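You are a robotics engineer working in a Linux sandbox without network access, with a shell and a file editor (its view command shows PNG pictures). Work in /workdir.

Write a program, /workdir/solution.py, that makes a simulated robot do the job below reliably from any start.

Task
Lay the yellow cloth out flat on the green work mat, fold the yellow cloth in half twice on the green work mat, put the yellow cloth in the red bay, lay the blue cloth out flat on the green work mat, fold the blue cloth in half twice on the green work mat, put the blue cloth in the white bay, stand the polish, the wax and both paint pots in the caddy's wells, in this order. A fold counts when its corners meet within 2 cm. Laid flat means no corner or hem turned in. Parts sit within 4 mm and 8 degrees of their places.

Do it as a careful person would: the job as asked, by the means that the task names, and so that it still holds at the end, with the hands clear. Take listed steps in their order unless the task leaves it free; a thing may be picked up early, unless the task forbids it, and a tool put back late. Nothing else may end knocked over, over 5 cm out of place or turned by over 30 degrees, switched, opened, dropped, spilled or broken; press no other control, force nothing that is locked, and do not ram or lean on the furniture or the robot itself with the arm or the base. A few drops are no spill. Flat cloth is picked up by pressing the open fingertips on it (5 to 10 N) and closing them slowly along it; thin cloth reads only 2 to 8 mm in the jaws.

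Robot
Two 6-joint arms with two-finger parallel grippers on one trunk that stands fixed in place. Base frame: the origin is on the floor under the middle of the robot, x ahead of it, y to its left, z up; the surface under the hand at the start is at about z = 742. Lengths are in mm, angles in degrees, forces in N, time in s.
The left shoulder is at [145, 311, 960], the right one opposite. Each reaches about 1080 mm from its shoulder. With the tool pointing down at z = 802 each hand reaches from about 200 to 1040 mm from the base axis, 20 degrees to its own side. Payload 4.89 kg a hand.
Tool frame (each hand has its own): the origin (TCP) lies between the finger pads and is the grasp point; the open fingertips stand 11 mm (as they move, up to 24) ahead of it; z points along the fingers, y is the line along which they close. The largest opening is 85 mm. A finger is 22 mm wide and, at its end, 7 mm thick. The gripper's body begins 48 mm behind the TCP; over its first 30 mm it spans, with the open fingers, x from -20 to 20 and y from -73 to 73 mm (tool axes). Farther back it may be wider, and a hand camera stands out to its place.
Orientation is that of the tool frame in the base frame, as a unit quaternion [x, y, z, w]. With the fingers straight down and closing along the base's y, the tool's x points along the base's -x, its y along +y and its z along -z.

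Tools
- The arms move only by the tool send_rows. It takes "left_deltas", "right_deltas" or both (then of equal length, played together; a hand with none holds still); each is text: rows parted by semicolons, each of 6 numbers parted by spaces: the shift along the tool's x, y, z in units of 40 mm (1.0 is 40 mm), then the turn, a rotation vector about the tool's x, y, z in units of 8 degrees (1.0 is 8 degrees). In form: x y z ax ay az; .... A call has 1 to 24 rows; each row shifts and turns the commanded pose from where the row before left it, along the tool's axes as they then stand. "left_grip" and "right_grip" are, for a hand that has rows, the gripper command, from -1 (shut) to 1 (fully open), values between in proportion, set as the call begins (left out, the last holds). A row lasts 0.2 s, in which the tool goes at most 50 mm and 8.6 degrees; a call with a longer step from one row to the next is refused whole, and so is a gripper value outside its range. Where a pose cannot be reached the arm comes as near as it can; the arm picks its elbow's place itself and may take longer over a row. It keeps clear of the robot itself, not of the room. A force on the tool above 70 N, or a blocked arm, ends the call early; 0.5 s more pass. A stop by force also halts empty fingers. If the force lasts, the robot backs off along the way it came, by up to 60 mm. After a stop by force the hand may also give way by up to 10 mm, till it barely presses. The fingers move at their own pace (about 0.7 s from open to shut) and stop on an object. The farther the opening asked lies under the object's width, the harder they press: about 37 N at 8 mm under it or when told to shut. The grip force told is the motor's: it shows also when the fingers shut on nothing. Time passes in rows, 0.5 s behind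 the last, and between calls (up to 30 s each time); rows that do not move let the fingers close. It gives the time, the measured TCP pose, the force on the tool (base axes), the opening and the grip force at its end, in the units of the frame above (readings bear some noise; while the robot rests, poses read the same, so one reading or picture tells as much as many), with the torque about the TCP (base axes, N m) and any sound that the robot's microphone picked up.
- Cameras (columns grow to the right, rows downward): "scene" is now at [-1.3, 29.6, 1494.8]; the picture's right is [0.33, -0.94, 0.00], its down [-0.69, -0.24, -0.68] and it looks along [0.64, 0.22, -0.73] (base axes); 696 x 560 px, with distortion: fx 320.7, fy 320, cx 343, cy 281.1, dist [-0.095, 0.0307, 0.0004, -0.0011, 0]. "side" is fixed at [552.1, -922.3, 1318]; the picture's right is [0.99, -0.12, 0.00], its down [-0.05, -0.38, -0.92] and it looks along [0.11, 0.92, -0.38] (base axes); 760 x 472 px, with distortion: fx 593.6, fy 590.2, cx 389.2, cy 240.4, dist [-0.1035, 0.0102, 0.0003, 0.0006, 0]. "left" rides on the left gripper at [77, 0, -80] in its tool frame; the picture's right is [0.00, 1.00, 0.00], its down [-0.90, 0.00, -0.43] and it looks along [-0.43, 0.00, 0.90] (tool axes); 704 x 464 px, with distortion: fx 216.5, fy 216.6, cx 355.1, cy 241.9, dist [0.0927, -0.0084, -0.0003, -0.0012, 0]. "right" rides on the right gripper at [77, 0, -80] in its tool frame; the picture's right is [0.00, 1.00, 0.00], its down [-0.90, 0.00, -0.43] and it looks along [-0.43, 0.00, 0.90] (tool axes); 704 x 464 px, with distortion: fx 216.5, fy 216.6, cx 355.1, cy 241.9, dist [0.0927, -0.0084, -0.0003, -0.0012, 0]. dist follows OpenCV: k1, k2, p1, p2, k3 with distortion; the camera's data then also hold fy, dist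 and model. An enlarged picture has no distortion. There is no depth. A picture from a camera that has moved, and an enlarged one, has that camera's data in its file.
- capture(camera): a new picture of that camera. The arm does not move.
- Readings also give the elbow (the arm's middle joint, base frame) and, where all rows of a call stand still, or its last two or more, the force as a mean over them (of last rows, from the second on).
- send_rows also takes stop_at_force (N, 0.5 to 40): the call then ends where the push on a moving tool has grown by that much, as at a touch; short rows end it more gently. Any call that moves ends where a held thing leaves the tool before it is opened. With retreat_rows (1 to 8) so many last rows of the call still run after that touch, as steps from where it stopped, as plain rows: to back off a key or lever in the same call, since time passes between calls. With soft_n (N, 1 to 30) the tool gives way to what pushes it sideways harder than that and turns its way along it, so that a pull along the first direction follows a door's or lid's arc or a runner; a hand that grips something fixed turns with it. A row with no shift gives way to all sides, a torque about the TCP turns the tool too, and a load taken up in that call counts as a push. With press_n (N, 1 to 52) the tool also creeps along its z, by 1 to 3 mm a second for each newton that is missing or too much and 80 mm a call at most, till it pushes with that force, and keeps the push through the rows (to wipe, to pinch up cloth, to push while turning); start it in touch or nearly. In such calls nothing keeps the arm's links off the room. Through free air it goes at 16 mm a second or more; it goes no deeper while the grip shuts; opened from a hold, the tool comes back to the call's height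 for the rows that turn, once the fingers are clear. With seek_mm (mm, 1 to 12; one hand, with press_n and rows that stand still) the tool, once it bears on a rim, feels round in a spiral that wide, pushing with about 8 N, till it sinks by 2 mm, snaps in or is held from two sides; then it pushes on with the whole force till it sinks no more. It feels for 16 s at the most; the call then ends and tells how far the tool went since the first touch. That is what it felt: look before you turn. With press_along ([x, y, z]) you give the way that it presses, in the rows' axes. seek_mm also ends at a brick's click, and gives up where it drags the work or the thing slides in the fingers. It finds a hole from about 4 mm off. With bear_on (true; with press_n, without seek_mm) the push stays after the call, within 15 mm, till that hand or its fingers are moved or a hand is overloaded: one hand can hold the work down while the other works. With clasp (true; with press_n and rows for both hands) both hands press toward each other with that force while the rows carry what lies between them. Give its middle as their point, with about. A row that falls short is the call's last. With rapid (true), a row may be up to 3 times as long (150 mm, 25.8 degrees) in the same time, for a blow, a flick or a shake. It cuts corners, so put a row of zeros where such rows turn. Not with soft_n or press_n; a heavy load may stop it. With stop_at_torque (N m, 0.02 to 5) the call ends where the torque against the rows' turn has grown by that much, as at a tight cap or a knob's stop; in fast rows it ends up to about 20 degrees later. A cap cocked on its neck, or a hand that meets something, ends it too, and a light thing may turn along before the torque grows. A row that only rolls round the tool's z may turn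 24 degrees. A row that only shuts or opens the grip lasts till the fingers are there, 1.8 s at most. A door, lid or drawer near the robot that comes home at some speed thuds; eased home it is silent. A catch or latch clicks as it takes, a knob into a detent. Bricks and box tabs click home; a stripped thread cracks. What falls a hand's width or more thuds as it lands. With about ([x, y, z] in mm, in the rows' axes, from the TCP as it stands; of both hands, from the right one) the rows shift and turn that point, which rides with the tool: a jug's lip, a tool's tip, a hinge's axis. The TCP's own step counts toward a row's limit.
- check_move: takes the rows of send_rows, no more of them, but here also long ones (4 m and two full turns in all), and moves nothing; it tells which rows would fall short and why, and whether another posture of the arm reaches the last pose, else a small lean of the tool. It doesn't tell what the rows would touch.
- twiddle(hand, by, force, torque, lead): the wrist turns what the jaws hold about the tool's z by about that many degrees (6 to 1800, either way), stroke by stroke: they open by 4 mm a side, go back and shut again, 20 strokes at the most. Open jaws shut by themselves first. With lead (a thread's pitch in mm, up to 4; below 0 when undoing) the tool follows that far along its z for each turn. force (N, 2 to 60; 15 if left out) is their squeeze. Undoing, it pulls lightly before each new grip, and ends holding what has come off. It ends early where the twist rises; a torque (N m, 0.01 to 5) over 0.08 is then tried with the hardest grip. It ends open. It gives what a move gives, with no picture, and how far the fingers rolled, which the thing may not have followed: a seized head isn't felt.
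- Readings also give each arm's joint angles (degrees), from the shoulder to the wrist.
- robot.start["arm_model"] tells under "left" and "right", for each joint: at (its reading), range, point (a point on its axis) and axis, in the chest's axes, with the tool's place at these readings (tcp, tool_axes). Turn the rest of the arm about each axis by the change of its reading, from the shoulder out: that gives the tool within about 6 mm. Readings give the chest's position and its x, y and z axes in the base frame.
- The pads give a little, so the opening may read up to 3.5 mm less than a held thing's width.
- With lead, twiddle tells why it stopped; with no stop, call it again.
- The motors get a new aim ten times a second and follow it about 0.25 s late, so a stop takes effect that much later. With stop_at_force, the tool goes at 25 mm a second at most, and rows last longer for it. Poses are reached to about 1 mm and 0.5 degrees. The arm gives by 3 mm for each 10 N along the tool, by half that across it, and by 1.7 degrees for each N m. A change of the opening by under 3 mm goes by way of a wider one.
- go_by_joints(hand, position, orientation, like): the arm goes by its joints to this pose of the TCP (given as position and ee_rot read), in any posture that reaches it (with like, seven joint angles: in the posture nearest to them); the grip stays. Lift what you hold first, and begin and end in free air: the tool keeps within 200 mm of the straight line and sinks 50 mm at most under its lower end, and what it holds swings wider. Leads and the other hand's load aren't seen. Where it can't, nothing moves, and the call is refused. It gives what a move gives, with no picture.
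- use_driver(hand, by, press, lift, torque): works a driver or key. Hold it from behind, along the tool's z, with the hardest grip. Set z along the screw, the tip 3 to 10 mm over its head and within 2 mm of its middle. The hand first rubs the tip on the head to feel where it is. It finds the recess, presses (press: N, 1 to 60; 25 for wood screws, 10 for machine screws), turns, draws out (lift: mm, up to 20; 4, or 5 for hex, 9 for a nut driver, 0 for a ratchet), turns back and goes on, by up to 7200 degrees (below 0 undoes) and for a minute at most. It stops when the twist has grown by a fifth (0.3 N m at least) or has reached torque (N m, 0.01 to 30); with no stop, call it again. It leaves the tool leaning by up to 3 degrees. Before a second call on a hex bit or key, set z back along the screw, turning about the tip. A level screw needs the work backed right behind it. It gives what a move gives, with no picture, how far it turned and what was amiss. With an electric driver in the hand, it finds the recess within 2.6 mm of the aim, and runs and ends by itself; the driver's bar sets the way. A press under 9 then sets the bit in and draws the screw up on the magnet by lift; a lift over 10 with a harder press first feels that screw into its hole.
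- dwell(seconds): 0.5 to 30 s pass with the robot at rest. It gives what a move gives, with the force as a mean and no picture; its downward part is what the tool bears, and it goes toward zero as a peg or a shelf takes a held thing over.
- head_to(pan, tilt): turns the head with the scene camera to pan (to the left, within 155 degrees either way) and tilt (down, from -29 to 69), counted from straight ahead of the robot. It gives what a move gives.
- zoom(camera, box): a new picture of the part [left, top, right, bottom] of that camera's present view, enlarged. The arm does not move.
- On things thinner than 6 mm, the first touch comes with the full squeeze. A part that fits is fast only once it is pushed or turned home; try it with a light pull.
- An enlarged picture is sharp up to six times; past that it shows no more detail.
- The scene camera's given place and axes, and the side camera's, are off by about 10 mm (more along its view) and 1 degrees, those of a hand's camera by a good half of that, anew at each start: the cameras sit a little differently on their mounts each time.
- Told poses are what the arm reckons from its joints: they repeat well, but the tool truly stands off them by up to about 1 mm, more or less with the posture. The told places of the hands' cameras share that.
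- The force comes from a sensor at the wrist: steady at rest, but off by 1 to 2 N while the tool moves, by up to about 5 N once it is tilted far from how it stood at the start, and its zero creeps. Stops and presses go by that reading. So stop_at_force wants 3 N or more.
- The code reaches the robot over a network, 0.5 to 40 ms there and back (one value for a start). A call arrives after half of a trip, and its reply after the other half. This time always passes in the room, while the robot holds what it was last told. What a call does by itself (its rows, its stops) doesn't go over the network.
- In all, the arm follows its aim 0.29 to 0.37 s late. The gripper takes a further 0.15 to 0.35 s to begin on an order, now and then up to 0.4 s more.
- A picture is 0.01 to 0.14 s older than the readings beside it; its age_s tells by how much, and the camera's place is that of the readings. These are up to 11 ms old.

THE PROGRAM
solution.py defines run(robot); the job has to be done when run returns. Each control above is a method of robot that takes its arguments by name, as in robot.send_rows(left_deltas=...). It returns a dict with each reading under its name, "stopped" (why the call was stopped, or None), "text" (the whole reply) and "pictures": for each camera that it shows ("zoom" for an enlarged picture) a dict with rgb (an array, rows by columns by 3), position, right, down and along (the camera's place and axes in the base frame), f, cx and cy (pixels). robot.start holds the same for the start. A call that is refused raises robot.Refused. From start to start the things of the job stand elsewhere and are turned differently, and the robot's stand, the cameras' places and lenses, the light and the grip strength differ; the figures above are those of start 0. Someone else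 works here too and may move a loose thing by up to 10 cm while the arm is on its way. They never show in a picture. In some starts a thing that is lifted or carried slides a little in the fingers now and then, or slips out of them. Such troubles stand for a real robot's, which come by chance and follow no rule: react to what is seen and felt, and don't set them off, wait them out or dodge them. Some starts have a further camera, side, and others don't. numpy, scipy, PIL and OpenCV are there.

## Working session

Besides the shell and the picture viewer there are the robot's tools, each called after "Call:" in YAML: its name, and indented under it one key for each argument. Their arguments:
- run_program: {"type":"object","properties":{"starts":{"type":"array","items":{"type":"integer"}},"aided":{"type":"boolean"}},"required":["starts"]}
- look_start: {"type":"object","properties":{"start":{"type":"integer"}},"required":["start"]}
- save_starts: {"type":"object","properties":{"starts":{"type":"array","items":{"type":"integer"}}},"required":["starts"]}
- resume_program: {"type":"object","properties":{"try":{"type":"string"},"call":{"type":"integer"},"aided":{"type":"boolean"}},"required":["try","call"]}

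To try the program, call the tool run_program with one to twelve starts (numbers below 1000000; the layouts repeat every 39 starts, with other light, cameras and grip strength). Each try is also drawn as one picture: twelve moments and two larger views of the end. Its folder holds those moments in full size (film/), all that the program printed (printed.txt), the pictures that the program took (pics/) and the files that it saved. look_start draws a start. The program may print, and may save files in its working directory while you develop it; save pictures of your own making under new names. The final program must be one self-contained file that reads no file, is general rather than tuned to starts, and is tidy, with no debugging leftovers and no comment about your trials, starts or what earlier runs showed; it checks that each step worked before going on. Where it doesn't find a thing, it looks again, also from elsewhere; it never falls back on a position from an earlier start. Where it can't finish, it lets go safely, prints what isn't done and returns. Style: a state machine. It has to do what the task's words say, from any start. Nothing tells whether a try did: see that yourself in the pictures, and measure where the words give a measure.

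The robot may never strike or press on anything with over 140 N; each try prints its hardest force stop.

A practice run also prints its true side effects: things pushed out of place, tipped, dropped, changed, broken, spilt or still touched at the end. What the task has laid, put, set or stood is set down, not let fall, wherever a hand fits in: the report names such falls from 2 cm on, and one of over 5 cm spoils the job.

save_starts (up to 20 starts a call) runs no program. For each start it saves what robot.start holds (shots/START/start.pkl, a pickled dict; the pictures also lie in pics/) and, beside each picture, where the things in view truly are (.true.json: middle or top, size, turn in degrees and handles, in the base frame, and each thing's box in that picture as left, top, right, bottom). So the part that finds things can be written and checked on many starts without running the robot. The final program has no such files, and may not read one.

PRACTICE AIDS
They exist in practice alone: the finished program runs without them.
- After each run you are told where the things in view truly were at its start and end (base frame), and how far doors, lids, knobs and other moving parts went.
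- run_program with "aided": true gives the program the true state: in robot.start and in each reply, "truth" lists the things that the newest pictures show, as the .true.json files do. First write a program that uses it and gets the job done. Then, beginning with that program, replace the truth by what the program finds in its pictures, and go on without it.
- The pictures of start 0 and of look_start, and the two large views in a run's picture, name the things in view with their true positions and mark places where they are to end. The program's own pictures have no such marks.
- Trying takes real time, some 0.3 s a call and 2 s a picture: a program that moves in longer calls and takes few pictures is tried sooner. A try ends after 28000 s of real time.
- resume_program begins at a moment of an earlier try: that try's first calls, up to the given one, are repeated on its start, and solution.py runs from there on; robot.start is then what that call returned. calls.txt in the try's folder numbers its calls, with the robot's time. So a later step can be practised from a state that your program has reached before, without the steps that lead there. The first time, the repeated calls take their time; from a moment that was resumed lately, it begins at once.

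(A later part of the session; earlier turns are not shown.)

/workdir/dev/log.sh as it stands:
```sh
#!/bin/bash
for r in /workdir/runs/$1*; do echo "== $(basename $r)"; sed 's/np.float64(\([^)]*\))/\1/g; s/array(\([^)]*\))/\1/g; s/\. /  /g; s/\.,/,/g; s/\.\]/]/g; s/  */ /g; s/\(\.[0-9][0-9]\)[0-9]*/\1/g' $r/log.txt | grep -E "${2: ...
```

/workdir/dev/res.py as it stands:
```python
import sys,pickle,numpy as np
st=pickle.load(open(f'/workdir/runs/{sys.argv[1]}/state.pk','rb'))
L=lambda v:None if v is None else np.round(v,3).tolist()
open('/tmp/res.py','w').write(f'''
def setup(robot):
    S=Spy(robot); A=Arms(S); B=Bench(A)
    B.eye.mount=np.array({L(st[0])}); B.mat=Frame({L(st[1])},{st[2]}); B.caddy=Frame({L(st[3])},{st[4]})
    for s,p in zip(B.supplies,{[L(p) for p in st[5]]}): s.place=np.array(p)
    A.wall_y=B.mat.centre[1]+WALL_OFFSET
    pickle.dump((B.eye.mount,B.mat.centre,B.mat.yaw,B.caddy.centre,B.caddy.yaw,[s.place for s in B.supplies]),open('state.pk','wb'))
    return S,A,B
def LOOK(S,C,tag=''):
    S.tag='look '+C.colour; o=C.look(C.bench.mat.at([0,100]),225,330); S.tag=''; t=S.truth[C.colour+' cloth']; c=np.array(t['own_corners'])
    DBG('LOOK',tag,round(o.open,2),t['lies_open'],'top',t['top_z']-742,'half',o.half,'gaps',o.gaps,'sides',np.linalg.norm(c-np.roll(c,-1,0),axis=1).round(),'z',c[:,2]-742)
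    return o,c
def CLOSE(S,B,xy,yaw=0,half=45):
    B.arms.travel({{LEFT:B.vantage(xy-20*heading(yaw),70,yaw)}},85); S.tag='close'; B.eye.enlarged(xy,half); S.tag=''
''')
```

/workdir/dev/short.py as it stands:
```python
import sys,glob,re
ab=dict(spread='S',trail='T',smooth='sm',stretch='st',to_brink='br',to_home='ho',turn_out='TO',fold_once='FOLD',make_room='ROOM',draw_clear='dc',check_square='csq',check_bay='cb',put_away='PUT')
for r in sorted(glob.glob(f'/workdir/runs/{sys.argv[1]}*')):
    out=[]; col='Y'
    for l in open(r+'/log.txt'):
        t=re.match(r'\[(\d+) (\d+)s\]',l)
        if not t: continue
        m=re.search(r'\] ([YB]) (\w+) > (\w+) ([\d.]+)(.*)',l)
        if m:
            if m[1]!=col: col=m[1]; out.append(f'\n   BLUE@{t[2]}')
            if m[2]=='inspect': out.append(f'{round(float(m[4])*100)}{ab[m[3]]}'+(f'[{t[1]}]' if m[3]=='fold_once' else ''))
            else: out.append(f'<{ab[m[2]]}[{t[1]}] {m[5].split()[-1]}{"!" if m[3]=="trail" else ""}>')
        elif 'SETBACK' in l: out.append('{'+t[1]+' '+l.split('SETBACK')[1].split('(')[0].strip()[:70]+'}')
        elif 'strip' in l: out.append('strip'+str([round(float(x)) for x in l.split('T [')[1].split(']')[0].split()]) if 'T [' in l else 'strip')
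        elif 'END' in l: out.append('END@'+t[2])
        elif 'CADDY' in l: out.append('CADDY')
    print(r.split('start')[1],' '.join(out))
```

```bash
cd /workdir; cat src/g_job.py
```

```text
# ---------------------------------------------------------------- the job

MOST_STEPS, MOST_SETBACKS, MOST_LIFTS, MOST_FOLDS = 500, 30, 40, 5


def is_spread(outline):
    """Whether the cloth lies open and four-sided, if perhaps with pleats or a corner turned in."""
    filled = outline.open * SIDE ** 2 / max(cv2.contourArea(outline.corners.astype(np.float32)), 1)
    shorter, longer = sorted((outline.sides[::2].min(), outline.sides[1::2].min()))
    return outline.open > 0.76 and filled > 0.94 and outline.gaps.max() < 33 and shorter > 185 and longer > 222


def is_taut(outline, slack=11.5):
    return outline.open > 0.985 and np.abs(outline.sides - SIDE - 4).max() < slack


def lies_at(outline, frame, tolerances):
    """Whether the cloth is within so many mm along and across the table, and degrees, of a frame."""
    return (np.abs([*(outline.frame.centre - frame.centre), outline.frame.yaw - frame.yaw]) < tolerances).all()


def is_strip(corners, gaps):
    sides = np.linalg.norm(np.diff(corners, axis=0), axis=1)
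    return (np.abs(sides - [248, 127]) < [16, 9]).all() and gaps[1:3].max() < 14


def is_square(cloth):
    """Whether the layers lie on one another: none sticks out, and no hem shows far inside the rim."""
    outline = cloth.outline
    return (outline is not None and np.abs(outline.sides - 125).max() < 14 and outline.gaps[:3].max() < 14
            and cloth.unevenness() < 0.048)


class Job:
    """The state machine: each state is a method that does one step and returns the next state."""

    def __init__(self, robot):
        self.robot = robot
        self.arms = Arms(robot)
        self.bench = Bench(self.arms)
        self.cloths = [Cloth(self.bench, colour) for colour in BAYS]
        self.flaws = []

    @property
    def cloth(self):
        return self.cloths[0]

    def run(self):
        state, setbacks = self.survey, 0
        for _ in range(MOST_STEPS):
            try:
                last = state  # DBG
                state = state()
                if NOTE(self, last, state): return  # DBG
            except (Setback, self.robot.Refused) as trouble:
                DBG('SETBACK', state.__name__, str(trouble)[:90], *[(self.arms.pose(h).round(), self.arms.width(h)) for h in HANDS])
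                setbacks += 1
                state = self.recover
            if state is None or setbacks > MOST_SETBACKS:
                break
        self.finish()

    def survey(self):
        self.bench.survey()
        return self.clear_mat

    def clear_mat(self):
        bench = self.bench
        if any(s.place is None for s in bench.supplies):
            bench.locate_supplies(bench.overviews())
        if not bench.in_the_way():
            return self.inspect
        bench.park(min(bench.in_the_way(), key=lambda s: (s.kind is not POLISH, -s.place[0])))
        return self.clear_mat

    def inspect(self):
        """Looks at the cloth and picks the step that brings it nearer to lying flat."""
        cloth = self.cloth
        outline = cloth.find()
        cloth.centre = outline.frame.centre
        if cloth.layers == 4 and outline.open < 0.35 and cloth.tried[self.check_square] < 3:
            return self.check_bay if norm(cloth.centre - cloth.bay().centre) < 40 else self.check_square
        if any(other.crowds(cloth.view) and other.lifts < 4 for other in self.cloths[1:]):
            return self.make_room
        x, y = self.bench.mat.offsets(cloth.centre)
        step = self.touch_up(outline) if is_spread(outline) and abs(x) < 130 and -20 < y < 250 else None
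        if step is None and outline.open > 0.5 and cloth.hemmed_in() is not None and not cloth.tried[self.draw_clear]:
            step = self.draw_clear
        if step is not None:
            cloth.tried[step] += 1
            return step
        if cloth.lifts > MOST_LIFTS:
            return None
        cloth.misses = 0 if is_spread(outline) else cloth.misses + 1
        return self.trail if y > 280 or cloth.misses % 7 == 6 else self.spread

    def touch_up(self, outline):
        """The next step for a cloth that lies open, unless it has to be laid anew."""
        cloth, tried = self.cloth, self.cloth.tried
        turned_in = cloth.worst_corner()[1] > (9.5 if tried[self.turn_out] else 8.5)
        wrinkled = not is_taut(outline) or outline.open < 1.008 and tried[self.stretch] < 2
        if cloth.sense and wrinkled:
            return self.smooth
        if turned_in and tried[self.turn_out] < 3:
            if lies_at(outline, cloth.brink(), [30, 14, 15]):
                return self.turn_out
            if (outline.open > 0.97 or tried[self.to_brink]) and tried[self.to_brink] < 6:
                return self.to_brink
        if not lies_at(outline, cloth.home(), [75, 40, 15]):
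            return self.to_home if tried[self.to_home] < 3 else None
        if wrinkled and tried[self.stretch] < 3:
            return self.stretch
        if turned_in or wrinkled and not (outline.open > 1.005 and is_taut(outline, 22)):
            cloth.near_misses += 1
            if cloth.near_misses < 6 or outline.open < 0.95:
                return None
            self.flaws.append(f"the {cloth.colour} cloth did not come to lie quite flat")
        return self.fold_once if tried[self.fold_once] < 2 else None

    def make_room(self):
        self.cloths[1].find()
        self.cloths[1].set_aside()
        return self.inspect

    def trail(self):
        self.cloth.trail(*self.cloth.choose_point())
        return self.inspect

    def spread(self):
        choice = self.cloth.choose_pair()
        if choice is None:
            return self.trail
        self.cloth.spread(*choice)
        return self.inspect

    def draw_clear(self):
        self.cloth.draw_clear()
        return self.inspect

    def smooth(self):
        self.cloth.smooth()
        return self.inspect

    def stretch(self):
        self.cloth.stretch()
        return self.inspect

    def to_brink(self):
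        self.cloth.to_brink()
        return self.inspect

    def to_home(self):
        self.cloth.glide(self.cloth.home())
        return self.inspect

    def turn_out(self):
        self.cloth.turn_out()
        return self.inspect

    def fold_once(self):
        self.bench.check_caddy()
        self.cloth.fold_once()
        return self.fold_twice

    def fold_twice(self):
        cloth = self.cloth
        cloth.folds += 1
        corners = cloth.look_at_strip()
        STRIP(self, corners)  # DBG
        if not is_strip(corners, cloth.outline.gaps) and cloth.folds < MOST_FOLDS:
            self.arms.withdraw([RIGHT])
            return self.inspect
        cloth.fold_twice(corners)
        return self.check_square

    def check_square(self):
        cloth = self.cloth
        cloth.tried[self.check_square] += 1
        if cloth.look(cloth.centre, 130, 200, 6) is None or cloth.outline.open > 0.35:
            return self.inspect
        return self.put_away if is_square(cloth) or cloth.folds >= MOST_FOLDS else self.trail

    def put_away(self):
        self.cloth.put_away()
        return self.check_bay

    def check_bay(self):
        cloth, bay = self.cloth, self.cloth.bay()
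        outline = cloth.look(bay.centre, 120, 200, 10)
        NOTE(self, self.check_bay, self.check_bay); DBG('   bay', outline and (bay.offsets(outline.rim).min(0), bay.offsets(outline.rim).max(0)))  # DBG
        if outline is None:
            return self.inspect
        if np.abs(bay.offsets(outline.rim)).max() > BAY_HALF + 5:
            return self.trail
        if not is_square(cloth):
            if cloth.folds < MOST_FOLDS:
                return self.trail
            self.flaws.append(f"the corners of the {cloth.colour} cloth may not meet within 2 cm")
        self.cloths.pop(0)
        return self.inspect if self.cloths else self.stow

    def stow(self):
        bench = self.bench
        supply = next((s for s in bench.supplies if not s.stowed), None)
        if supply is None:
            return None
        if supply.place is None:
            bench.locate_supplies(bench.overviews())
        if supply.place is None:
            raise Setback(f"the {supply.kind.name} is not to be seen")
        bench.stow(supply)
        return self.stow

    def recover(self):
        if self.bench.caddy is None:
            return self.survey
        self.release()
        return self.clear_mat if self.cloths else self.stow

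    def release(self):
        """Sets down what the hands hold, lets go of it, and parts the hands."""
        arms, mat = self.arms, self.bench.mat
        shut = {h: arms.pose(h) for h in HANDS if arms.width(h) < 15}
        if any(arms.width(h) > 0.5 and p[2] > 40 for h, p in shut.items()):
            room = min(min(mat.offsets(p[:2])[0] + 150, p[2]) for p in shut.values())
            with suppress(Setback):
                arms.follow([{h: np.r_[p[:2] - turned([max(room, 0), 0], mat.yaw), 30, p[3:]]
                              for h, p in shut.items()}], step=20)
        self.bench.put_down()
        for hand in HANDS:
            with suppress(Setback):
                if arms.width(hand) < 60:
                    arms.withdraw([hand], arms.width(hand) + 22)
        if hand_gap(arms.aims) < 30:
            arms.move(RIGHT, raised(shifted(arms.aims[RIGHT], [0, -140]), 60), step=20)

    def finish(self):
        """Takes the hands clear, and tells what is not done."""
        with suppress(Setback, self.robot.Refused):
            if self.bench.caddy is not None:
                self.release()
                self.arms.travel({LEFT: self.bench.vantage(self.bench.mat.at([-40, 200]), 220),
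                                  RIGHT: self.bench.aside()}, 85)
        self.flaws += [f"the {cloth.colour} cloth is not folded and in its bay" for cloth in self.cloths]
        self.flaws += [f"the {s.kind.name} is not in its well" for s in self.bench.supplies if not s.stowed]
        DBG('END', self.flaws)
        print("Not done: " + "; ".join(dict.fromkeys(self.flaws)) if self.flaws else "Done.")
```

```bash
cd /workdir; sed -n 262,328p src/f_cloth.py; cat src/d_outline.py
```

```text
    def draw_out(self, span):
        """Parts the hands till the cloth between them begins to pull; returns the span just short of that."""
        arms = self.arms
        line = unit(arms.aims[LEFT][:2] - arms.aims[RIGHT][:2])
        ends = {h: shifted(arms.aims[h], OUTWARD[h] * line * max(300 - span, 1) / 2) for h in HANDS}

        def pull():
            return (arms.force(RIGHT) - arms.force(LEFT))[:2] @ line / 2

        slack = pull()
        for _ in range(8):
            if not arms.follow([ends], step=2, stop_at_force=2.5, rest=0):
                break
            arms.stay(HANDS, 3)
            DBG('   pull', round(norm(arms.pose(LEFT)[:2] - arms.pose(RIGHT)[:2])), pull() - slack)
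            if pull() - slack > 0.8:
                break
        DBG('   drawn', round(span), round(norm(arms.pose(LEFT)[:2] - arms.pose(RIGHT)[:2])), pull() - slack, [arms.width(h) for h in HANDS])
        return norm(arms.pose(LEFT)[:2] - arms.pose(RIGHT)[:2]) - 7

    def touch(self, ways, force):
        """Sets the shut fingertips on the cloth where their ways ({hand: upright poses}) begin.

        Returns the ways with the lean that reach needs, and at the height that keeps the push.
        """
        def leanings(hand):
            outward = heading(arm_shape(hand, ways[hand][0])[0])
            for lean in sorted(range(-40, 41, 4), key=abs):
                way = [tilted(p, lean * outward) for p in ways[hand]]
                if all(arms.reaches(hand, raised(p, up)) and self.bench.room_at(p[:2]) for p in way for up in (0, 40)):
                    yield way

        arms = self.arms
        tries = (dict(zip(ways, leaned)) for leaned in itertools.product(*map(leanings, ways)))
        leaning = next((tried for tried in tries if len(tried) == 1
                        or min(hand_gap(dict(zip(tried, both))) for both in zip(*tried.values())) > 12), None)
        if leaning is None:
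            raise Setback(f"the {self.colour} cloth is out of reach")
        arms.travel({h: raised(way[0], 40) for h, way in leaning.items()}, 0, rest=0)
        self.press({h: way[0] for h, way in leaning.items()}, force)
        return {h: [raised(p, arms.aims[h][2] + heel(p) - heel(way[0])) for p in way] for h, way in leaning.items()}

    def stroke(self, ways):
        """Draws the cloth along the mat with the fingertips, by ways of equal length."""
        ways = self.touch(ways, 3.5)
        stations = [dict(zip(ways, raised(np.array(both), -0.7)), step=7) for both in zip(*ways.values())]
        stations[-1]["rest"] = 3
        self.arms.follow(stations + [{h: raised(way[-1], 30) for h, way in ways.items()}], step=15, rest=0)

    def slide(self, corners, shifts):
        """Slides two corners (the left hand's and the right hand's) by shifts ({hand: shift})."""
        starts = {h: pose(self.inside(corner), 0, -90 * OUTWARD[h]) for h, corner in zip(HANDS, corners)}
        self.stroke({h: [p, shifted(p, shifts[h])] for h, p in starts.items()})

    def expect(self, shift, turn=0.0):
        """Notes how the cloth is about to be slid."""
        start = self.outline.frame
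        self.centre, self.sense = start.centre + shift, 0
        end = Frame(self.centre, start.yaw + turn)
        self.held_at = [end.at(start.offsets(p)) for p in self.held_at]
        self.ear = self.ear and (end.at(start.offsets(self.ear[0])), self.ear[1])

    def hemmed_in(self):
        """A likely corner at which the fingers have no room, if there is one."""
        return next((v.place for v in self.outline.vertices
                     if v.angle < 112 and not self.bench.room_at(v.place + 20 * v.inward)), None)



# ---------------------------------------------------------------- a cloth's outline

SIDE = 250.0
Vertex = namedtuple("Vertex", "index place inward angle corner")


def ramp(value, zero, one):
    return float(np.clip((value - zero) / (one - zero), 0, 1))


def cloth_rim(view, colour, centre, half, caddy, height=2.0):
    """The rim of the largest patch of that colour: anticlockwise, a point to each mm."""
    points = grid(centre, half, 1.0)
    top = cv2.GaussianBlur(view.sample(at_height(points, height)), (0, 0), 0.8)
    over_caddy = (np.abs(caddy.offsets(points)) < CADDY_HALF + 12).all(axis=-1)
    mask = colour_mask(top, colour, np.where(over_caddy, 1.0, 0.55)).astype(np.uint8)
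    mask = cv2.morphologyEx(cv2.medianBlur(mask, 3), cv2.MORPH_CLOSE, np.ones((3, 3)))
    mask = largest_patch(mask)
    if mask.sum() < 3000:
        return None
    contour = cv2.findContours(mask.astype(np.uint8), cv2.RETR_EXTERNAL, cv2.CHAIN_APPROX_NONE)[0][0]
    rim = gaussian_filter1d(points[contour[:, 0, 1], contour[:, 0, 0]], 1.0, axis=0, mode="wrap")
    if cv2.contourArea(rim.astype(np.float32), oriented=True) < 0:
        rim = rim[::-1]
    run = np.r_[0, np.cumsum(np.linalg.norm(np.diff(rim, axis=0), axis=1))]
    return np.column_stack([np.interp(np.arange(run[-1]), run, column) for column in rim.T])


def unevenness(view, frame, half):
    """The contrast of the strongest hem or crease that crosses a rectangle."""
    top = view.sample(at_height(frame.at(grid([0, 0], half, 0.5)), 8))
    level = np.log(top.sum(axis=-1) + 10)
    return float(np.percentile(np.abs(cv2.GaussianBlur(level, (0, 0), 1.2) - cv2.GaussianBlur(level, (0, 0), 4)), 99.3))


def top_hem(view, colour, corner):
    """How far the uppermost hem of a folded cloth lies inside the side that ends at a corner (a frame)."""
    points, lines = grid([-51, -20], (45, 18), 0.25), []
    for slope in np.linspace(-0.24, 0.24, 49):
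        top = view.sample(at_height(corner.at(points + slope * points[..., :1] * [0, 1]), 10))
        fine, broad = (gaussian_filter1d(np.log(top.sum(axis=-1) + 10), width, order=1) for width in (2, 7))
        edges = (fine - broad) * cv2.erode(colour_mask(top, colour, 0.7).astype(np.uint8), np.ones((1, 25)))
        parts = np.abs([part.mean(axis=0) for part in np.array_split(edges, 5)])
        lines.append(np.median(maximum_filter1d(parts, 5), axis=0))
    contrast = np.max(lines, axis=0)
    hems = (contrast > 0.0055) & (contrast == maximum_filter1d(contrast, 33))
    return -min(points[0, hems, 1], default=0.0)


class Outline:
    """What a cloth's rim, seen from above, tells about how it lies."""

    def __init__(self, rim):
        self.rim = rim
        self.contour = rim.astype(np.float32)
        self.open = cv2.contourArea(self.contour) / SIDE ** 2
        centre, size, angle = cv2.minAreaRect(self.contour)
        self.frame = Frame(centre, wrap(angle, 90))
        self.half = np.abs(self.frame.offsets(rim)).max(axis=0)
        self.vertices = self._vertices()
        self.corners = self._corners()
        self.sides = np.linalg.norm(np.roll(self.corners, -1, axis=0) - self.corners, axis=1)
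        self.gaps = np.array([max(-self.depth(corner), 0) for corner in self.corners])

    def _chords(self, near, far):
        def ahead(by):
            return np.roll(self.rim, -by, axis=0) @ [1, 1j]
        return ahead(-near) - ahead(-far), ahead(far) - ahead(near)

    def _turning(self, near, far):
        before, after = self._chords(near, far)
        return np.angle(after / before, deg=True)

    def _vertices(self):
        """The rim's points, each with how much it looks like one of the cloth's own corners."""
        turning, fine, wide = self._turning(0, 12), self._turning(1, 7), self._turning(4, 24)
        before, after = self._chords(3, 20)
        vertices = []
        for i in np.flatnonzero((turning > 24) & (turning == maximum_filter1d(turning, 29, mode="wrap"))):
            inward = 1j * (before[i] / abs(before[i]) + after[i] / abs(after[i]))
            corner = ramp(fine[i], 50, 75) * ramp(wide[i], 55, 78) * (0.4 + 0.6 * ramp(wide[i], 135, 108))
            vertices.append(Vertex(i, self.rim[i], unit([inward.real, inward.imag]), 180 - wide[i], corner))
        return vertices

    def depth(self, point):
        """How far inside the rim a point lies."""
        return cv2.pointPolygonTest(self.contour, (float(point[0]), float(point[1])), True)

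    def waviness(self, a, b):
        """How far the rim between two vertices strays from the straight line, on its straighter side."""
        gaps = np.roll(gap_to_segment(self.rim, a.place, b.place), -a.index)
        return min(part.max() for part in np.split(gaps, [(b.index - a.index) % len(gaps)]))

    def gap(self, point):
        return float(np.linalg.norm(self.rim - point, axis=1).min())

    def crossing(self, point, direction):
        """The rim's point next to a point, on the line through it in that direction."""
        offsets = np.abs(turned(self.rim - point, -bearing(direction)))
        return self.rim[(offsets @ [1, 8]).argmin()]

    def _corners(self):
        """Where the hems of a four-sided cloth meet or would meet, anticlockwise from the near right."""
        corners = self.frame.at(SQUARE * self.half)
        for corner in corners:
            rim = np.roll(self.rim, -np.linalg.norm(self.rim - corner, axis=1).argmin(), axis=0)
            skip = int(min(8 + 1.5 * self.gap(corner), len(rim) / 12))
            span = len(rim) // 12
            (a, p), (b, q) = (cv2.fitLine(hem.astype(np.float32), cv2.DIST_L1, 0, 0.01, 0.01).reshape(2, 2)
                              for hem in (rim[skip:skip + span], rim[-skip - span:-skip]))
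            if abs(across(a) @ b) > 0.8:
                corner[:] = p + a * ((q - p) @ across(b)) / (a @ across(b))
        return corners
```

```bash
cd /workdir; cat src/a_core.py
```

```text
import itertools
from collections import Counter, namedtuple
from contextlib import suppress

import cv2
import numpy as np
from scipy.ndimage import gaussian_filter1d, maximum_filter1d
from scipy.optimize import least_squares
from scipy.spatial.transform import Rotation

LEFT, RIGHT = "left", "right"
HANDS = (LEFT, RIGHT)
MAT_Z = 742.0
MAT_HALF = np.array([227.0, 309.0])
WALL_OFFSET = 545.0             # from the mat's middle to the wall on its left
TIP = 24.0                      # the shut fingertips' lead over the TCP
CLEAR = 115.0                   # fingertips so high pass over all that stands on the table
SQUARE = np.array([[-1.0, -1.0], [1.0, -1.0], [1.0, 1.0], [-1.0, 1.0]])


# ---------------------------------------------------------------- geometry

def norm(v):
    return float(np.linalg.norm(v))


def unit(v):
    return np.asarray(v, float) / max(norm(v), 1e-9)


def bearing(v):
    return float(np.degrees(np.arctan2(v[1], v[0])))


def heading(degrees):
    return np.array([np.cos(np.radians(degrees)), np.sin(np.radians(degrees))])


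def across(v):
    """The plane vector turned by a quarter turn to the left."""
    return np.array([-v[1], v[0]])


def wrap(degrees, period=360.0):
    return (degrees + period / 2) % period - period / 2


def turned(points, degrees):
    x = heading(degrees)
    return np.asarray(points, float) @ np.array([x, across(x)])


def gap_to_segment(points, a, b):
    points = np.asarray(points, float)
    share = np.clip((points - a) @ (b - a) / max(norm(b - a) ** 2, 1e-9), 0, 1)
    return np.linalg.norm(points - a - share[..., None] * (b - a), axis=-1)


def at_height(points, height):
    """Plane points as points in space, so high over the mat."""
    points = np.asarray(points, float)
    z = np.broadcast_to(MAT_Z + height, points.shape[:-1])
    return np.concatenate([points, z[..., None]], axis=-1)


def pose(xy, height, yaw=0.0, pitch=0.0, roll=0.0):
    """A hand's pose: the place of the shut fingertips, their height over the mat, and angles.

    At yaw 0 the fingers close along y and the camera is on the robot's side. Pitch swings the
    fingertips forward about the closing line, roll swings them to the left along it.
    """
    return np.array([xy[0], xy[1], height, yaw, pitch, roll], float)


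def raised(p, by):
    return p + np.array([0, 0, by, 0, 0, 0])


def shifted(p, by):
    return p + np.array([by[0], by[1], 0, 0, 0, 0])


RIGHT_REST = pose([400, -400], 200, 60)
DOWNWARD = np.diag([-1.0, 1.0, -1.0])
HAND_BALLS = np.array([[0, 0, 8, 25], [0, 0, -30, 48], [0, 0, -70, 62], [0, 0, -130, 48], [0, 0, -185, 50],
                       [0, 0, -242, 65], [77, 0, -80, 35]], float)      # in the tool's axes, with radius


def tool_frame(p):
    """The TCP and the tool's axes for a pose."""
    axes = Rotation.from_euler("ZYX", [p[3], -p[4], p[5]], degrees=True).as_matrix() @ DOWNWARD
    return at_height(p[:2], p[2]) - TIP * axes[:, 2], axes


def tilted(p, lean):
    """The pose with the fingertips swung toward a plane direction, by its length in degrees."""
    turn = Rotation.from_rotvec([lean[1], -lean[0], 0], degrees=True).as_matrix()
    yaw, nod, roll = Rotation.from_matrix(turn @ tool_frame(p)[1] @ DOWNWARD).as_euler("ZYX", degrees=True)
    return pose(p, p[2], p[3] + wrap(yaw - p[3]), -nod, roll)


def opened(p, opening):
    """The pose that brings fingertips so far open, which stand farther back, to the place of the shut ones."""
    return p + np.r_[tool_frame(p)[1][:, 2], 0, 0, 0] * (57 - np.sqrt(57 ** 2 - (opening / 2 - 5) ** 2))


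def heel(p):
    """How far the lowest edge of the shut fingertips lies under their middle."""
    return np.abs(tool_frame(p)[1][2, :2]) @ [11, 7]


def arm_shape(hand, p):
    """The arm's azimuth, its stretch from shoulder to wrist, and the wrist housing's outer and inner end."""
    side = 1 if hand == LEFT else -1
    shoulder = np.array([60.0, 420.0 * side, 960.0])
    tcp, axes = tool_frame(p)
    wrist = tcp - 242 * axes[:, 2] - shoulder
    azimuth = bearing(wrist) + side * np.degrees(np.arcsin(134 / max(norm(wrist[:2]), 134)))
    lateral = np.append(heading(azimuth + 90), 0)
    housing = wrist + 134 * side * lateral - 100 * unit(np.cross(axes[:, 2], lateral))
    return azimuth, norm(housing), shoulder + housing, shoulder + housing - 134 * side * lateral


def hand_gap(poses):
    """The room between the two hands, each taken as a chain of balls."""
    chains = []
    for hand, p in poses.items():
        tcp, axes = tool_frame(p)
        chains.append(np.vstack([tcp + HAND_BALLS[:, :3] @ axes.T, *arm_shape(hand, p)[2:]]))
    radii = np.append(HAND_BALLS[:, 3], [65, 55])
    return (np.linalg.norm(chains[0][:, None] - chains[1], axis=-1) - radii[:, None] - radii).min()


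# ---------------------------------------------------------------- the arms

class Setback(Exception):
    """A step did not come off; the job goes on from a fresh look."""


class Slipped(Setback):
    """What a hand held has left it."""


class Arms:
    """Moves the hands through poses and keeps the newest readings."""

    def __init__(self, robot):
        self.robot = robot
        self.readings = dict(robot.start)
        self.aims = {hand: self.pose(hand) for hand in HANDS}
        self.wall_y = np.inf

    def width(self, hand):
        return self.readings[hand + "_width"]

    def force(self, hand):
        """The force on the hand; as a mean, where the last call ended at rest."""
        return np.array(self.readings.get(hand + "_mean force", self.readings[hand + "_wrist_force"]), float)

    def pose(self, hand):
        axes = Rotation.from_quat(self.readings[hand + "_ee_rot"]).as_matrix()
        tips = np.array(self.readings[hand + "_position"]) + TIP * axes[:, 2]
        yaw, nod, roll = Rotation.from_matrix(axes @ DOWNWARD).as_euler("ZYX", degrees=True)
        p = pose(tips, tips[2] - MAT_Z, yaw, -nod, roll)
        azimuth = arm_shape(hand, p)[0]
        p[3] = azimuth + wrap(yaw - azimuth)
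        return p

    def reaches(self, hand, p, spare=0):
        """Whether the arm gets to the pose, with wrist, fingers and camera clear of the wall."""
        azimuth, stretch, housing, _ = arm_shape(hand, p)
        tcp, axes = tool_frame(p)
        outermost = max(housing[1] + 75, (tcp + axes @ [90, 0, -90])[1] + 40,
                        (tcp - 242 * axes[:, 2])[1] + 70, tcp[1] + 80)
        untwisted = np.cross(axes[:, 2], np.append(heading(azimuth - 90), 0))
        twist = p[3] - azimuth + wrap(bearing(untwisted @ axes) - p[3] + azimuth)
        return 150 < stretch < 805 - spare and abs(twist) < 170 and outermost < self.wall_y

    def leaned(self, hand, p, spare=0):
        """The pose, with the tool leaning as far from or toward the arm's base as reach needs."""
        radial = np.r_[0, 0, 0, 0, heading(arm_shape(hand, p)[0] - p[3])]
        for lean in sorted(range(-44, 45, 4), key=abs):
            if self.reaches(hand, p + lean * radial, spare):
                return p + lean * radial
        return self.leaned(hand, p, spare - 10) if spare > 0 else None

    def pitched(self, hand, poses, most=32):
        """The poses with the least common pitch that brings them all within reach."""
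        for pitch in sorted(range(-most, most + 1, 4), key=abs):
            tried = [p + [0, 0, 0, 0, pitch, 0] for p in poses]
            if all(self.reaches(hand, p) for p in tried):
                return tried
        return None

    def follow(self, stations, step=45.0, opening=None, rest=1, **options):
        """Takes the hands through stations ({hand: pose}, optionally with its own "step" and "rest").

        Returns why the robot stopped early, if that was asked for; other stops are setbacks.
        """
        hands = [h for h in HANDS if any(h in station for station in stations)]
        tracks = {h: [self.aims[h]] for h in hands}
        turn, order = (25.0, 2) if options.get("rapid") else (8.4, 1)
        for station in stations:
            ends = {h: (tracks[h][-1], station.get(h, tracks[h][-1])) for h in hands}
            count = max(max(norm(b[:3] - a[:3]) / station.get("step", step),
                            np.linalg.norm(b[3:] - a[3:], order) / turn) for a, b in ends.values())
            for h, (a, b) in ends.items():
                tracks[h] += [*np.linspace(a, b, int(np.ceil(count)) + 1)[1:], *[b] * station.get("rest", 0)]
        tracks = {h: track + [track[-1]] * rest for h, track in tracks.items()}
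        for first in range(0, len(tracks[hands[0]]) - 1, 24):
            why = self._send({h: track[first:first + 25] for h, track in tracks.items()}, opening, options)
            if why and "as was asked" in why:
                return why
            if why:
                raise (Slipped if "left the tool" in why else Setback)(why)
        return None

    def move(self, hand, *poses, **options):
        return self.follow([{hand: p} for p in poses], **options)

    def travel(self, goals, opening=None, rest=1):
        """Takes hands up, over the things on the table and down to their goals ({hand: pose})."""
        def aloft(hand, p):
            high = raised(p, max(CLEAR - p[2], 0))
            leaned = self.leaned(hand, high)
            return high if leaned is None else leaned

        self.follow([{h: aloft(h, self.aims[h]) for h in goals},
                     {h: aloft(h, p) for h, p in goals.items()}, goals], opening=opening, rest=rest)

    def stay(self, hands, rows=1, opening=None, **options):
        """Holds still, while the fingers move or the tool presses."""
        return self.follow([{h: self.aims[h] for h in hands}], opening=opening, rest=rows, **options)

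    def withdraw(self, hands, opening=30.0):
        """Opens the fingers, draws them back along themselves and lifts them."""
        self.stay(hands, 3, opening=opening)
        back = {h: self.aims[h] - np.r_[tool_frame(self.aims[h])[1][:, 2] * 30, 0, 0, 0] for h in hands}
        self.follow([back, {h: raised(p, 25) for h, p in back.items()}], step=15, rest=0)

    def feel(self, hand, goal, step, force):
        """Moves till the goal or a touch that a second try confirms; tells whether it touched."""
        touch = None
        while self.move(hand, goal, step=step, stop_at_force=force):
            if touch is not None and norm(self.pose(hand)[:3] - goal[:3]) > norm(touch - goal[:3]) - 1.5:
                return True
            touch = self.pose(hand)[:3]
        return False

    @staticmethod
    def _deltas(tracks):
        texts = {}
        for hand, track in tracks.items():
            frames = [tool_frame(p) for p in track]
            rows = [np.r_[axes.T @ (to - tcp) / 40,
                          Rotation.from_matrix(axes.T @ to_axes).as_rotvec(degrees=True) / 8]
                    for (tcp, axes), (to, to_axes) in zip(frames, frames[1:])]
            texts[hand + "_deltas"] = "; ".join(" ".join(f"{v:.4f}" for v in row) for row in rows)
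        return texts

    def _send(self, tracks, opening, options):
        call = {**self._deltas(tracks), **options}
        if opening is not None:
            call.update({hand + "_grip": float(np.clip(opening / 42.5 - 1, -1, 1)) for hand in tracks})
        reply = self.robot.send_rows(**call)
        self.readings = reply
        self.aims.update({hand: track[-1] for hand, track in tracks.items()})
        short = max(norm(self.pose(hand)[:3] - self.aims[hand][:3]) for hand in tracks)
        for hand in HANDS:
            reached = self.pose(hand)
            if hand in tracks and not reply["stopped"] and norm(reached - self.aims[hand]) > 7: DBG('   SHORT', hand, self.aims[hand], reached - self.aims[hand])
            if reply["stopped"] or norm(reached - self.aims[hand]) > 3.5 + 0.6 * norm(self.force(hand)):
                self.aims[hand] = reached
        return reply["stopped"] or ("an arm fell short of its aim" if short > 20 else None)


# ---------------------------------------------------------------- pictures

class View:
    """A picture with its camera; mount corrects the told place and axes (mm, degrees), gains the colours."""

    def __init__(self, picture, mount=np.zeros(6), gains=None):
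        self.picture = picture
        self.place = self.axes = None
        self.focal = np.array([picture["f"], picture.get("fy", picture["f"])])
        self.centre = np.array([picture["cx"], picture["cy"]])
        self.dist = np.asarray(picture.get("dist", np.zeros(5)), float)
        self.gains = colour_gains(picture["rgb"]) if gains is None else gains
        self.rgb = np.ascontiguousarray(picture["rgb"] * self.gains, np.float32)
        self.size = np.array(self.rgb.shape[1::-1])
        self.mounted(mount)

    def mounted(self, mount):
        """Sets the camera on its mount anew; returns the view."""
        told = np.column_stack([self.picture[name] for name in ("right", "down", "along")])
        self.place = np.asarray(self.picture["position"]) + told @ mount[:3]
        self.axes = told @ Rotation.from_rotvec(mount[3:], degrees=True).as_matrix()
        return self

    def _distort(self, ideal):
        k1, k2, p1, p2, k3 = self.dist
        x, y = ideal[..., 0], ideal[..., 1]
        r2 = np.minimum(x * x + y * y, 5.0)
        gain = 1 + r2 * (k1 + r2 * (k2 + r2 * k3))
        return np.stack([x * gain + 2 * p1 * x * y + p2 * (r2 + 2 * x * x),
                         y * gain + 2 * p2 * x * y + p1 * (r2 + 2 * y * y)], axis=-1)

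    def pixels(self, points):
        local = (np.asarray(points, float) - self.place) @ self.axes
        ideal = np.clip(local[..., :2] / np.maximum(local[..., 2:], 1e-3), -20, 20)
        return self._distort(ideal) * self.focal + self.centre

    def ground(self, pixels, height=0.0):
        """Where the pixels' rays meet the level so high over the mat."""
        seen = (np.asarray(pixels, float) - self.centre) / self.focal
        ideal = seen.copy()
        for _ in range(12 if self.dist.any() else 0):
            ideal += 0.8 * (seen - self._distort(ideal))
        rays = ideal @ self.axes[:, :2].T + self.axes[:, 2]
        drop = np.minimum(rays[..., 2:], -1e-3)
        return self.place[:2] + rays[..., :2] * (MAT_Z + height - self.place[2]) / drop

    def shows(self, points):
        """Which of the points lie within the picture."""
        uv = self.pixels(points)
        return ((uv > 2) & (uv < self.size - 3)).all(axis=-1)

    def sample(self, points):
        """The picture's colours at a 2-D array of points."""
        uv = self.pixels(points).astype(np.float32)
        return cv2.remap(self.rgb, uv[..., 0], uv[..., 1], cv2.INTER_LINEAR)


class Eye:
    """The left hand's camera."""

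    def __init__(self, arms):
        self.arms = arms
        self.mount, self.gains = np.zeros(6), None
        self.lens = arms.robot.capture(camera=LEFT)["pictures"][LEFT]
        tcp, axes = tool_frame(arms.pose(LEFT))
        self.seat = {name: axes.T @ self.lens[name] for name in ("right", "down", "along")}
        self.offset = axes.T @ (self.lens["position"] - tcp)

    def whole(self):
        return View(self.arms.robot.capture(camera=LEFT)["pictures"][LEFT], self.mount, self.gains)

    def enlarged(self, centre, half, height=0.0):
        """An enlarged picture of the level square round the centre."""
        tcp, axes = tool_frame(self.arms.pose(LEFT))
        camera = {**self.lens, **{name: axes @ v for name, v in self.seat.items()},
                  "position": tcp + axes @ self.offset}
        view = View(camera, self.mount, self.gains)
        pixels = view.pixels(at_height(centre + half * SQUARE, height))
        low = np.clip(pixels.min(axis=0), 0, view.size - 40)
        high = np.clip(pixels.max(axis=0), low + 40, view.size)
        reply = self.arms.robot.zoom(camera=LEFT, box=[int(v) for v in (*low, *high)])
        return View(reply["pictures"]["zoom"], self.mount, self.gains)
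```

```bash
cd /workdir; python3 dev/short.py 093 | cut -c1-900; python3 dev/layers.py 093 | cut -c1-200
```

```text
1002 24T 40S 85S 99sm 101br 91br 92TO 92br 92br 92TO 91br 91TO 35S 54S 79T 44S 52dc 55S {299 spread the yellow cloth is not in the fingers} 44S 33S 32S 82S 91sm 101st 103br 101TO 103ho 102FOLD[432] strip[3, 30] <csq[467] 27!>
1004 23T 37S 57dc 56S 85sm 100st 102FOLD[134] strip[7, 8] <csq[170] 16> <cb[193] 23> 
   BLUE@369 30T 41S 74dc 73S 94sm 104br 88S 101sm 103br 102TO 103ho 103FOLD[334] strip[26, 28] <csq[369] 29!> 41S 36T 36S 67S 75S
1008 29T 38S 45S 70S {119 spread the yellow cloth is not in the fingers} 88st 84st 84st 86S 98sm 104FOLD[186] strip[8, 16] <csq[221] 15> <cb[245] 14> 
   BLUE@475 33T 43S 55dc 60S 91sm 103FOLD[326] strip[7, 10] <csq[361] 13> <cb[385] 30> {419 stow the fingers missed the wax} {425 stow the wax is no longer where it was} END@944
1012 29T 38S 58S 86sm 98st {133 stretch the yellow cloth is out of reach} 98st {135 stretch the yellow cloth is out of reach} 98st {137 stretch the yellow cloth is out of reach} 98S 102FOLD[153] strip[11, 16] <csq[191] 16> <cb[215] 16> 
   BLUE@386 36T 38S 61S 43S 29S 56dc 56T 47S 45S 32S 26S 63S 90sm 99br 99TO 86S 92sm
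1013 29T 38S 35S 76dc 85ho 85st 97st 98st {141 stretch the yellow cloth is out of reach} 98S 94sm 102FOLD[168] strip[11, 12] <csq[205] 18> <cb[230] 25> 
   BLUE@443 33T 43S 50dc 52S 91sm 101FOLD[301] strip[6, 8] <csq[337] 13> <cb[360] 22> END@819
1014 23T 37S 52S 91sm 101FOLD[118] strip[17, 26] <csq[153] 27> <cb[177] 9> 
   BLUE@349 32T 37S 47S 68S 47S 47T 30S 52S 80sm 97st 100st 101FOLD[350] strip[10, 15] <csq[391] 8> <cb[415] 10> 54S 57dc 57S
1018 33T 45S 70S 93sm 102br 101br 102br 99TO 98br 97br 92TO 100ho 99st 103FOLD[218] strip[9, 19] <csq[254] 24> <cb[278] 16> 
   BLUE@546 37T 41S 60dc 66S 93sm 103FOLD[353] strip[7, 10] <csq[388] 13> <cb[412] 29> 68S 44S {460 spread stopped in row 3} 43T
1023 21T 44S 31S 40S 37S 37T 29S 44S 50S 33S 31S 74S 91sm 101FOLD[286] strip[13, 16] <csq[323] 16> <cb[348] 18> 28T 39S 76S 87sm 100st 102FOLD[425] strip[17, 26] <csq[460] 26!>
1026 33T 61S 57dc 62S 99sm 100st 101br 100TO 49S 47S 63T 43S 55dc 58S 86S 77S 94sm 103st 102FOLD[313] {327 fold_once the fingers took the yellow cloth off its middle} 90st 99st 102FOLD[351] strip[8, 20] <csq[386] 21> <cb[408] 16> 
   BLUE@826 38T 41S 49S {462 spread the fingers missed the cloth} 47S
1034 29T {69 trail stopped in row 7} 44S 32S 29S 35S 91sm 100st 102FOLD[165] {181 fold_once the fingers took the yellow cloth off its middle} 94st 99st 102FOLD[212] {226 fold_once the fingers took the yellow cloth off its middle} 91S 93sm 104FOLD[256] strip[4, 12] <csq[291] 15> <cb[313] 20> 
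   BLUE@613 34T 43S 53dc 53S 91sm 100st 102FOLD[385] strip[10, 21] <csq[420] 12> <cb[443] 14>
1038 {28 clear_mat the fingers missed the paint pot} {32 clear_mat the paint pot is no longer where it was} 36T 35S 50S 89sm 102br 100TO 104ho 104FOLD[167] strip[5, 17] <csq[200] 4> <cb[222] 6> 
   BLUE@429 33T 37S 61S 52S 88S 93sm 103FOLD[318] strip[7, 10] <csq[353] 13> <cb[376] 21> END@884
54 31T 33ROOM 44T 35ROOM 39S 79ROOM {158 make_room stopped in row 1} 78ROOM 73S 86S 89sm 96st 96st 96st 95S {274 spread the yellow cloth is not in the fingers} 26S 57S 42S 37S 65S 86sm 95T 46S 81S 73S 51dc
strip LB-LT, RB-RT | square rel LT: LB, RT, RB | bay
093 1002 y c454  -2   2,  27  -8, |  -2   3, -25 -10,   0 -15, 27 |
093 1004 y c157  -2   6,  -3   7, |  -2   7,   4  14,   2   3, 16 |  -2   0,   5   9,   5 -14, 23 | d   0  -7,   1  -5,   3 -17,
093 1004 b c356  -9 -27, -18  -7, | -10 -27,   1  -2, -17 -12, 29 |
093 1008 y c208   3  -2,  -3  -8, |   3  -3,   1   0,   1  -4, 15 |   1  -1,   1   1,  -2  -5, 14 | d  -2   2,   0   1,  -3  -1,
093 1008 b c348   1   6,  -6   4, |   1   6,   1   3,   0  -5, 13 |   1   1,   1   2,  15 -24, 30 | d   0  -5,   0  -1,  15 -19,
093 1012 y c177  -9  13,   3 -10, |  -8  14,  -2   6,   2   8, 16 | -11  11,  -5   5,  -2   4, 16 | d  -3  -3,  -3  -1,  -4  -4,
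093 1013 y c192   0   9,  -3   8, |   0   8,   4   7,   5  -5, 18 |  -1   8,   2   5,   8 -14, 25 | d  -1   0,  -2  -2,   3  -9,
093 1013 b c324   0   6,  -1   7, |   0   6,   2   6,   4  -6, 13 |   0   4,  -1   3,   1 -18, 22 | d   0  -2,  -3  -3,  -3 -12,
093 1014 y c140 -11 -23,  -1  -8, | -12 -21,   0   1,   0   2, 27 |  -5  -3,   3   0,   3  -2, 9 | d   7  18,   3  -1,   3  -4,
093 1014 b c378  -3 -12,  -4  -6, |  -2  -7,  -1  -3,   1  -6, 8 |  -1  -5,  -8  -2,  -6  -5, 10 | d   1   2,  -7   1,  -7   1,
093 1018 y c241 -11 -16,  -4  -3, | -14 -13,   3  -2,   3  -5, 24 |  -3  -2,   3  -1,   4  -6, 16 | d  11  11,   0   1,   1  -1,
093 1018 b c375   2   5,  -2   8, |   1   5,   1   6,   0  -5, 13 |   0   3,   1   5,   7 -23, 29 | d  -1  -2,   0  -1,   7 -18,
093 1023 y c309   0  -9,  -4 -15, |   1  -9,   1 -16,   2 -11, 16 |   1  -7,   0 -17,   3 -17, 18 | d   0   2,  -1  -1,   1  -6,
093 1023 y c446 -11 -20,  -3 -11, | -10 -22,   8 -11,  10 -10, 26 |
093 1026 y c373 -16 -11,  -1  -5, | -12  -7,   9  -5,   8  -4, 21 |  -5  -3,   7  -1,  10  -8, 16 | d   7   4,  -2   4,   2  -4,
093 1034 y c278  12   2,  -3   1, |  10   0,  15  -3,  12  -9, 15 |   7   0,  13  -4,   9 -18, 20 | d  -3   0,  -2  -1,  -3  -9,
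093 1034 b c407  -1 -10,  -6  -7, |   0 -10,   2  -7,  -1 -10, 12 |  -2  -5,   3  -5,   2 -12, 14 | d  -2   5,   1   2,   3  -2,
093 1038 y c187  -1   0,  -2  -4, |  -1   0,   1   3,   0   1, 4 |  -1  -1,   1   1,   2  -5, 6 | d   0  -1,   0  -2,   2  -6,
093 1038 b c340   4   4,  -5   6, |   4   3,  -3   1,  -2  -5, 13 |   3   3,  -8  -3,  -6 -14, 21 | d  -1   0,  -5  -4,  -4  -9,
s [-1.  0. -3. -5.] [ 6.6 11.4  7.9  7.1]
q [-1.  0.  1.  0.  1. -5.] [ 6.2 11.   7.4  7.   5.7  5.5]
b [ -1.   -0.5   1.    0.5   3.  -13. ] [3.8 4.6 5.1 5.7 5.5 7.6]
```

```bash
cd /workdir; cat dev/e55.py; cat dev/lib7.py | head -80; cat /tmp/res.py | cut -c1-300; dev/log.sh 093 'held' 60 40; python3 /tmp/st.py 093 2>&1 | cut -c1-170 | head -40
```

```text
def run(robot):
    S,A,B=setup(robot); C=Cloth(B,'yellow'); C.trace(np.array(S.truth['yellow cloth']['centre'][:2]),130,6); DBG('before',*REL(C))
    v=View(S.capture(camera='side')['pictures']['side']); carry=C.carry
    def slow(st):
        for a,b in zip([0,7,8,9,11,13,15],[7,8,9,11,13,15,16]):
            carry(st[a:b]); p=A.aims[RIGHT]; px=v.pixels(np.array([[p[0]+i,p[1]+40+j,742+k] for i in(-95,95) for j in (-66,66) for k in (0,70)])); S.tag=f't s{b}'
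            S.zoom(camera='side',box=[int(x) for x in (*px.min(0),*px.max(0))]); S.tag=''; DBG(b,C.bay().offsets(p[:2]).round(),p[2:].round(),*REL(C))
    C.carry=slow; C.put_away(); after(C)
def ZS(S,tag,p,half=110):
    for cam in ('scene','side'):
        v=CAM[cam]; px=v.pixels(np.array([[p[0]+a,p[1]+b,742+c] for a in(-half,half) for b in (-half*.7,half*.7) for c in (0,60)])); S.tag='t '+tag
        S.zoom(camera=cam,box=[int(x) for x in (*np.maximum(px.min(0),0),*np.minimum(px.max(0),v.size))]); S.tag=''
CAM={}
def prep(robot,col):
    S,A,B=setup(robot); C=Cloth(B,col); C.trace(np.array(S.truth[col+' cloth']['centre'][:2]),130,6); DBG('before',*REL(C))
    for cam in ('scene','side'): CAM[cam]=View(S.capture(camera=cam)['pictures'][cam])
    return S,A,B,C
def SEE(C,tag):
    S=SPY[0]; p=C.arms.aims[RIGHT]; ZS(S,tag,p[:2]+[0,40],95); DBG(tag,C.bay().offsets(p[:2]).round(),p[2:].round(),*REL(C))
def after(C):
    o=C.look(C.bay().centre,120,200,10); DBG('after',*REL(C),o.sides,C.unevenness(),C.bay().offsets(o.rim).min(0),C.bay().offsets(o.rim).max(0))
def hang(C,up,down,see=True):
    A=C.arms; bay=C.bay(); inward=across(unit(C.outline.corners[1]-C.outline.corners[0]))
    C.grasp_fold(C.midline(0)[0],inward); g=A.aims[RIGHT]; yaw=bearing(inward)-90
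    st=[pose(g[:2]+d*inward,h,yaw,0,t) for d,h,t in up]+[pose(bay.at([0,y]),h,bay.yaw,0,t) for y,h,t in down]
    for i,p in enumerate(st):
        C.carry([{RIGHT:p,'step':12}],rest=1)
        if see: SEE(C,f's{i}')
    A.withdraw([RIGHT],22); SEE(C,'off'); after(C)
def twist(C,w=70,force=6,turn=90):
    A=C.arms; f=C.outline.frame; p=opened(pose(f.centre,0,f.yaw-45),w)
    A.travel({LEFT:raised(p,40)},w,rest=0); C.press({LEFT:p},force); DBG('pressed',A.force(LEFT),A.aims[LEFT]-p)
    q=A.aims[LEFT]+[0,0,0,turn-f.yaw,0,0]; A.move(LEFT,q,raised(q,30),step=15,rest=0)
    o=C.look(f.centre,130,200,6); DBG('turned',*REL(C),o.sides,o.frame.yaw)
def watch(C,n=3):
    carry=C.carry
    def slow(st):
        for i in range(0,len(st),n): carry(st[i:i+n]); SEE(C,f's{i}')
    C.carry=slow

STATES=[('093_start1004', [1.433, -3.626, 5.734, 0.031, -0.005, -0.218], [490.566, 295.54], -0.02786994030088277, [502.717, 104.374], -0.20020422706943464, [[765.528, 406.008], [765.079, 485.531], [765.486, 326.187], [765.0, 245.1]])]
def setup(robot):
    S=Spy(robot); A=Arms(S); B=Bench(A); m=np.array(S.truth['green work mat']['top'][:2])
    st=min(STATES,key=lambda s:norm(m-s[2])); S.run=st[0]; st=st[1:]
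    B.eye.mount=np.array(st[0]); B.mat=Frame(st[1],st[2]); B.caddy=Frame(st[3],st[4])
    for s,p in zip(B.supplies,st[5]): s.place=None if p is None else np.array(p)
    A.wall_y=B.mat.centre[1]+WALL_OFFSET
    pickle.dump((B.eye.mount,B.mat.centre,B.mat.yaw,B.caddy.centre,B.caddy.yaw,[s.place for s in B.supplies]),open('state.pk','wb'))
    return S,A,B
== 093_start1002
== 093_start1004
[186 348s] held 2.0
== 093_start1008
[238 456s] held 2.0
[378 732s] held 2.3
== 093_start1012
[208 368s] held 2.3
== 093_start1013
[223 424s] held 3.2
[353 686s] held 2.4
== 093_start1014
[170 330s] held 2.8
[408 836s] held 1.9
== 093_start1018
[271 527s] held 2.7
[405 797s] held 2.3
[460 926s] TEXT ['stopped in row 3 (left hand): the held thi
[460 926s] SETBACK spread stopped in row 3 (left hand): the 
== 093_start1023
[341 674s] held 1.9
== 093_start1026
[401 805s] held 2.0
== 093_start1034
[69 118s] TEXT ['stopped in row 7 (left hand): the held thin
[69 118s] SETBACK trail stopped in row 7 (left hand): the he
[306 593s] held 2.9
[436 866s] held 2.4
== 093_start1038
[215 408s] held 2.9
[369 735s] held 2.1
== 093_start54
1002 454 503.0 [[-3, 307, 7], [-1, 305, 8], [-34, 71, 20], [-7, 63, 11]] flat [[-124, 120], [124, 128], [117, -116], [-117, -133]] 0.9
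1004 157 503.0 [[2, 312, 1], [4, 306, 5], [-1, 58, 17], [-4, 65, 16]] flat [[-127, 130], [127, 122], [125, -131], [-125, -121]] 0.9
1004 356 503.0 [[-16, 289, 0], [-7, 316, 1], [-4, 66, 23], [-22, 59, 6]] flat [[-124, 119], [124, 130], [123, -123], [-123, -126]] 0.9
1008 208 651.0 [[2, 310, 1], [-1, 312, 8], [-1, 69, 34], [-4, 61, 21]] flat [[-125, 125], [125, 126], [125, -125], [-125, -127]] 0.8
1008 348 651.0 [[2, 316, 1], [1, 310, 4], [1, 63, 27], [-5, 67, 20]] flat [[-127, 132], [127, 121], [125, -130], [-125, -123]] 0.8
1012 177 752.0 [[-15, 321, 1], [-6, 308, 1], [-5, 74, 24], [-2, 64, 22]] flat [[123, 131], [-123, 122], [122, -124], [-122, -128]] 0.8
1013 192 554.0 [[0, 313, 1], [0, 304, 7], [-1, 59, 31], [-4, 67, 22]] flat [[-125, 130], [125, 119], [125, -130], [-125, -119]] 0.9
1013 324 554.0 [[2, 315, 1], [2, 309, 3], [-3, 60, 24], [-4, 67, 20]] flat [[-128, 129], [128, 122], [123, -130], [-123, -120]] 0.9
1014 140 702.0 [[-11, 290, 0], [0, 313, 1], [0, 68, 30], [-1, 60, 15]] flat [[-124, 116], [124, 134], [127, -120], [-127, -130]] 0.9
1014 378 702.0 [[-1, 301, 1], [2, 313, 9], [0, 68, 26], [-4, 62, 19]] flat [[-124, 116], [124, 133], [124, -123], [-124, -125]] 0.9
1018 241 554.0 [[-10, 297, 0], [1, 314, 1], [2, 67, 21], [-2, 63, 13]] flat [[-123, 123], [123, 130], [126, -126], [-126, -127]] 0.8
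1018 375 554.0 [[2, 316, 1], [0, 310, 5], [1, 60, 26], [-1, 68, 21]] flat [[-126, 130], [126, 122], [126, -131], [-126, -121]] 0.9
1023 309 652.0 [[1, 307, 1], [1, 316, 11], [2, 77, 24], [-2, 62, 20]] flat [[-125, 119], [125, 128], [125, -115], [-125, -133]] 0.8
1023 446 652.0 [[-12, 291, 0], [-1, 311, 13], [2, 73, 28], [-1, 62, 16]] flat [[-121, 118], [121, 130], [128, -119], [-128, -128]] 0.7
1026 373 504.0 [[-15, 304, 8], [1, 315, 11], [2, 69, 28], [1, 64, 22]] flat [[-117, 115], [117, 134], [126, -118], [-126, -131]] 0.9
1034 278 604.0 [[0, 317, 6], [-12, 315, 7], [3, 69, 28], [0, 70, 26]] flat [[-127, 130], [127, 124], [127, -129], [-127, -124]] 1.0
1034 407 604.0 [[2, 301, 1], [3, 311, 4], [-5, 66, 32], [-11, 59, 13]] flat [[-128, 121], [128, 131], [124, -124], [-124, -128]] 1.0
1038 187 501.0 [[3, 311, 1], [4, 311, 6], [0, 65, 32], [-2, 61, 16]] flat [[-126, 129], [126, 126], [126, -128], [-126, -127]] 0.8
1038 340 501.0 [[6, 312, 1], [2, 308, 5], [2, 62, 28], [-3, 68, 22]] flat [[-126, 127], [126, 119], [127, -127], [-127, -119]] 0.8
```

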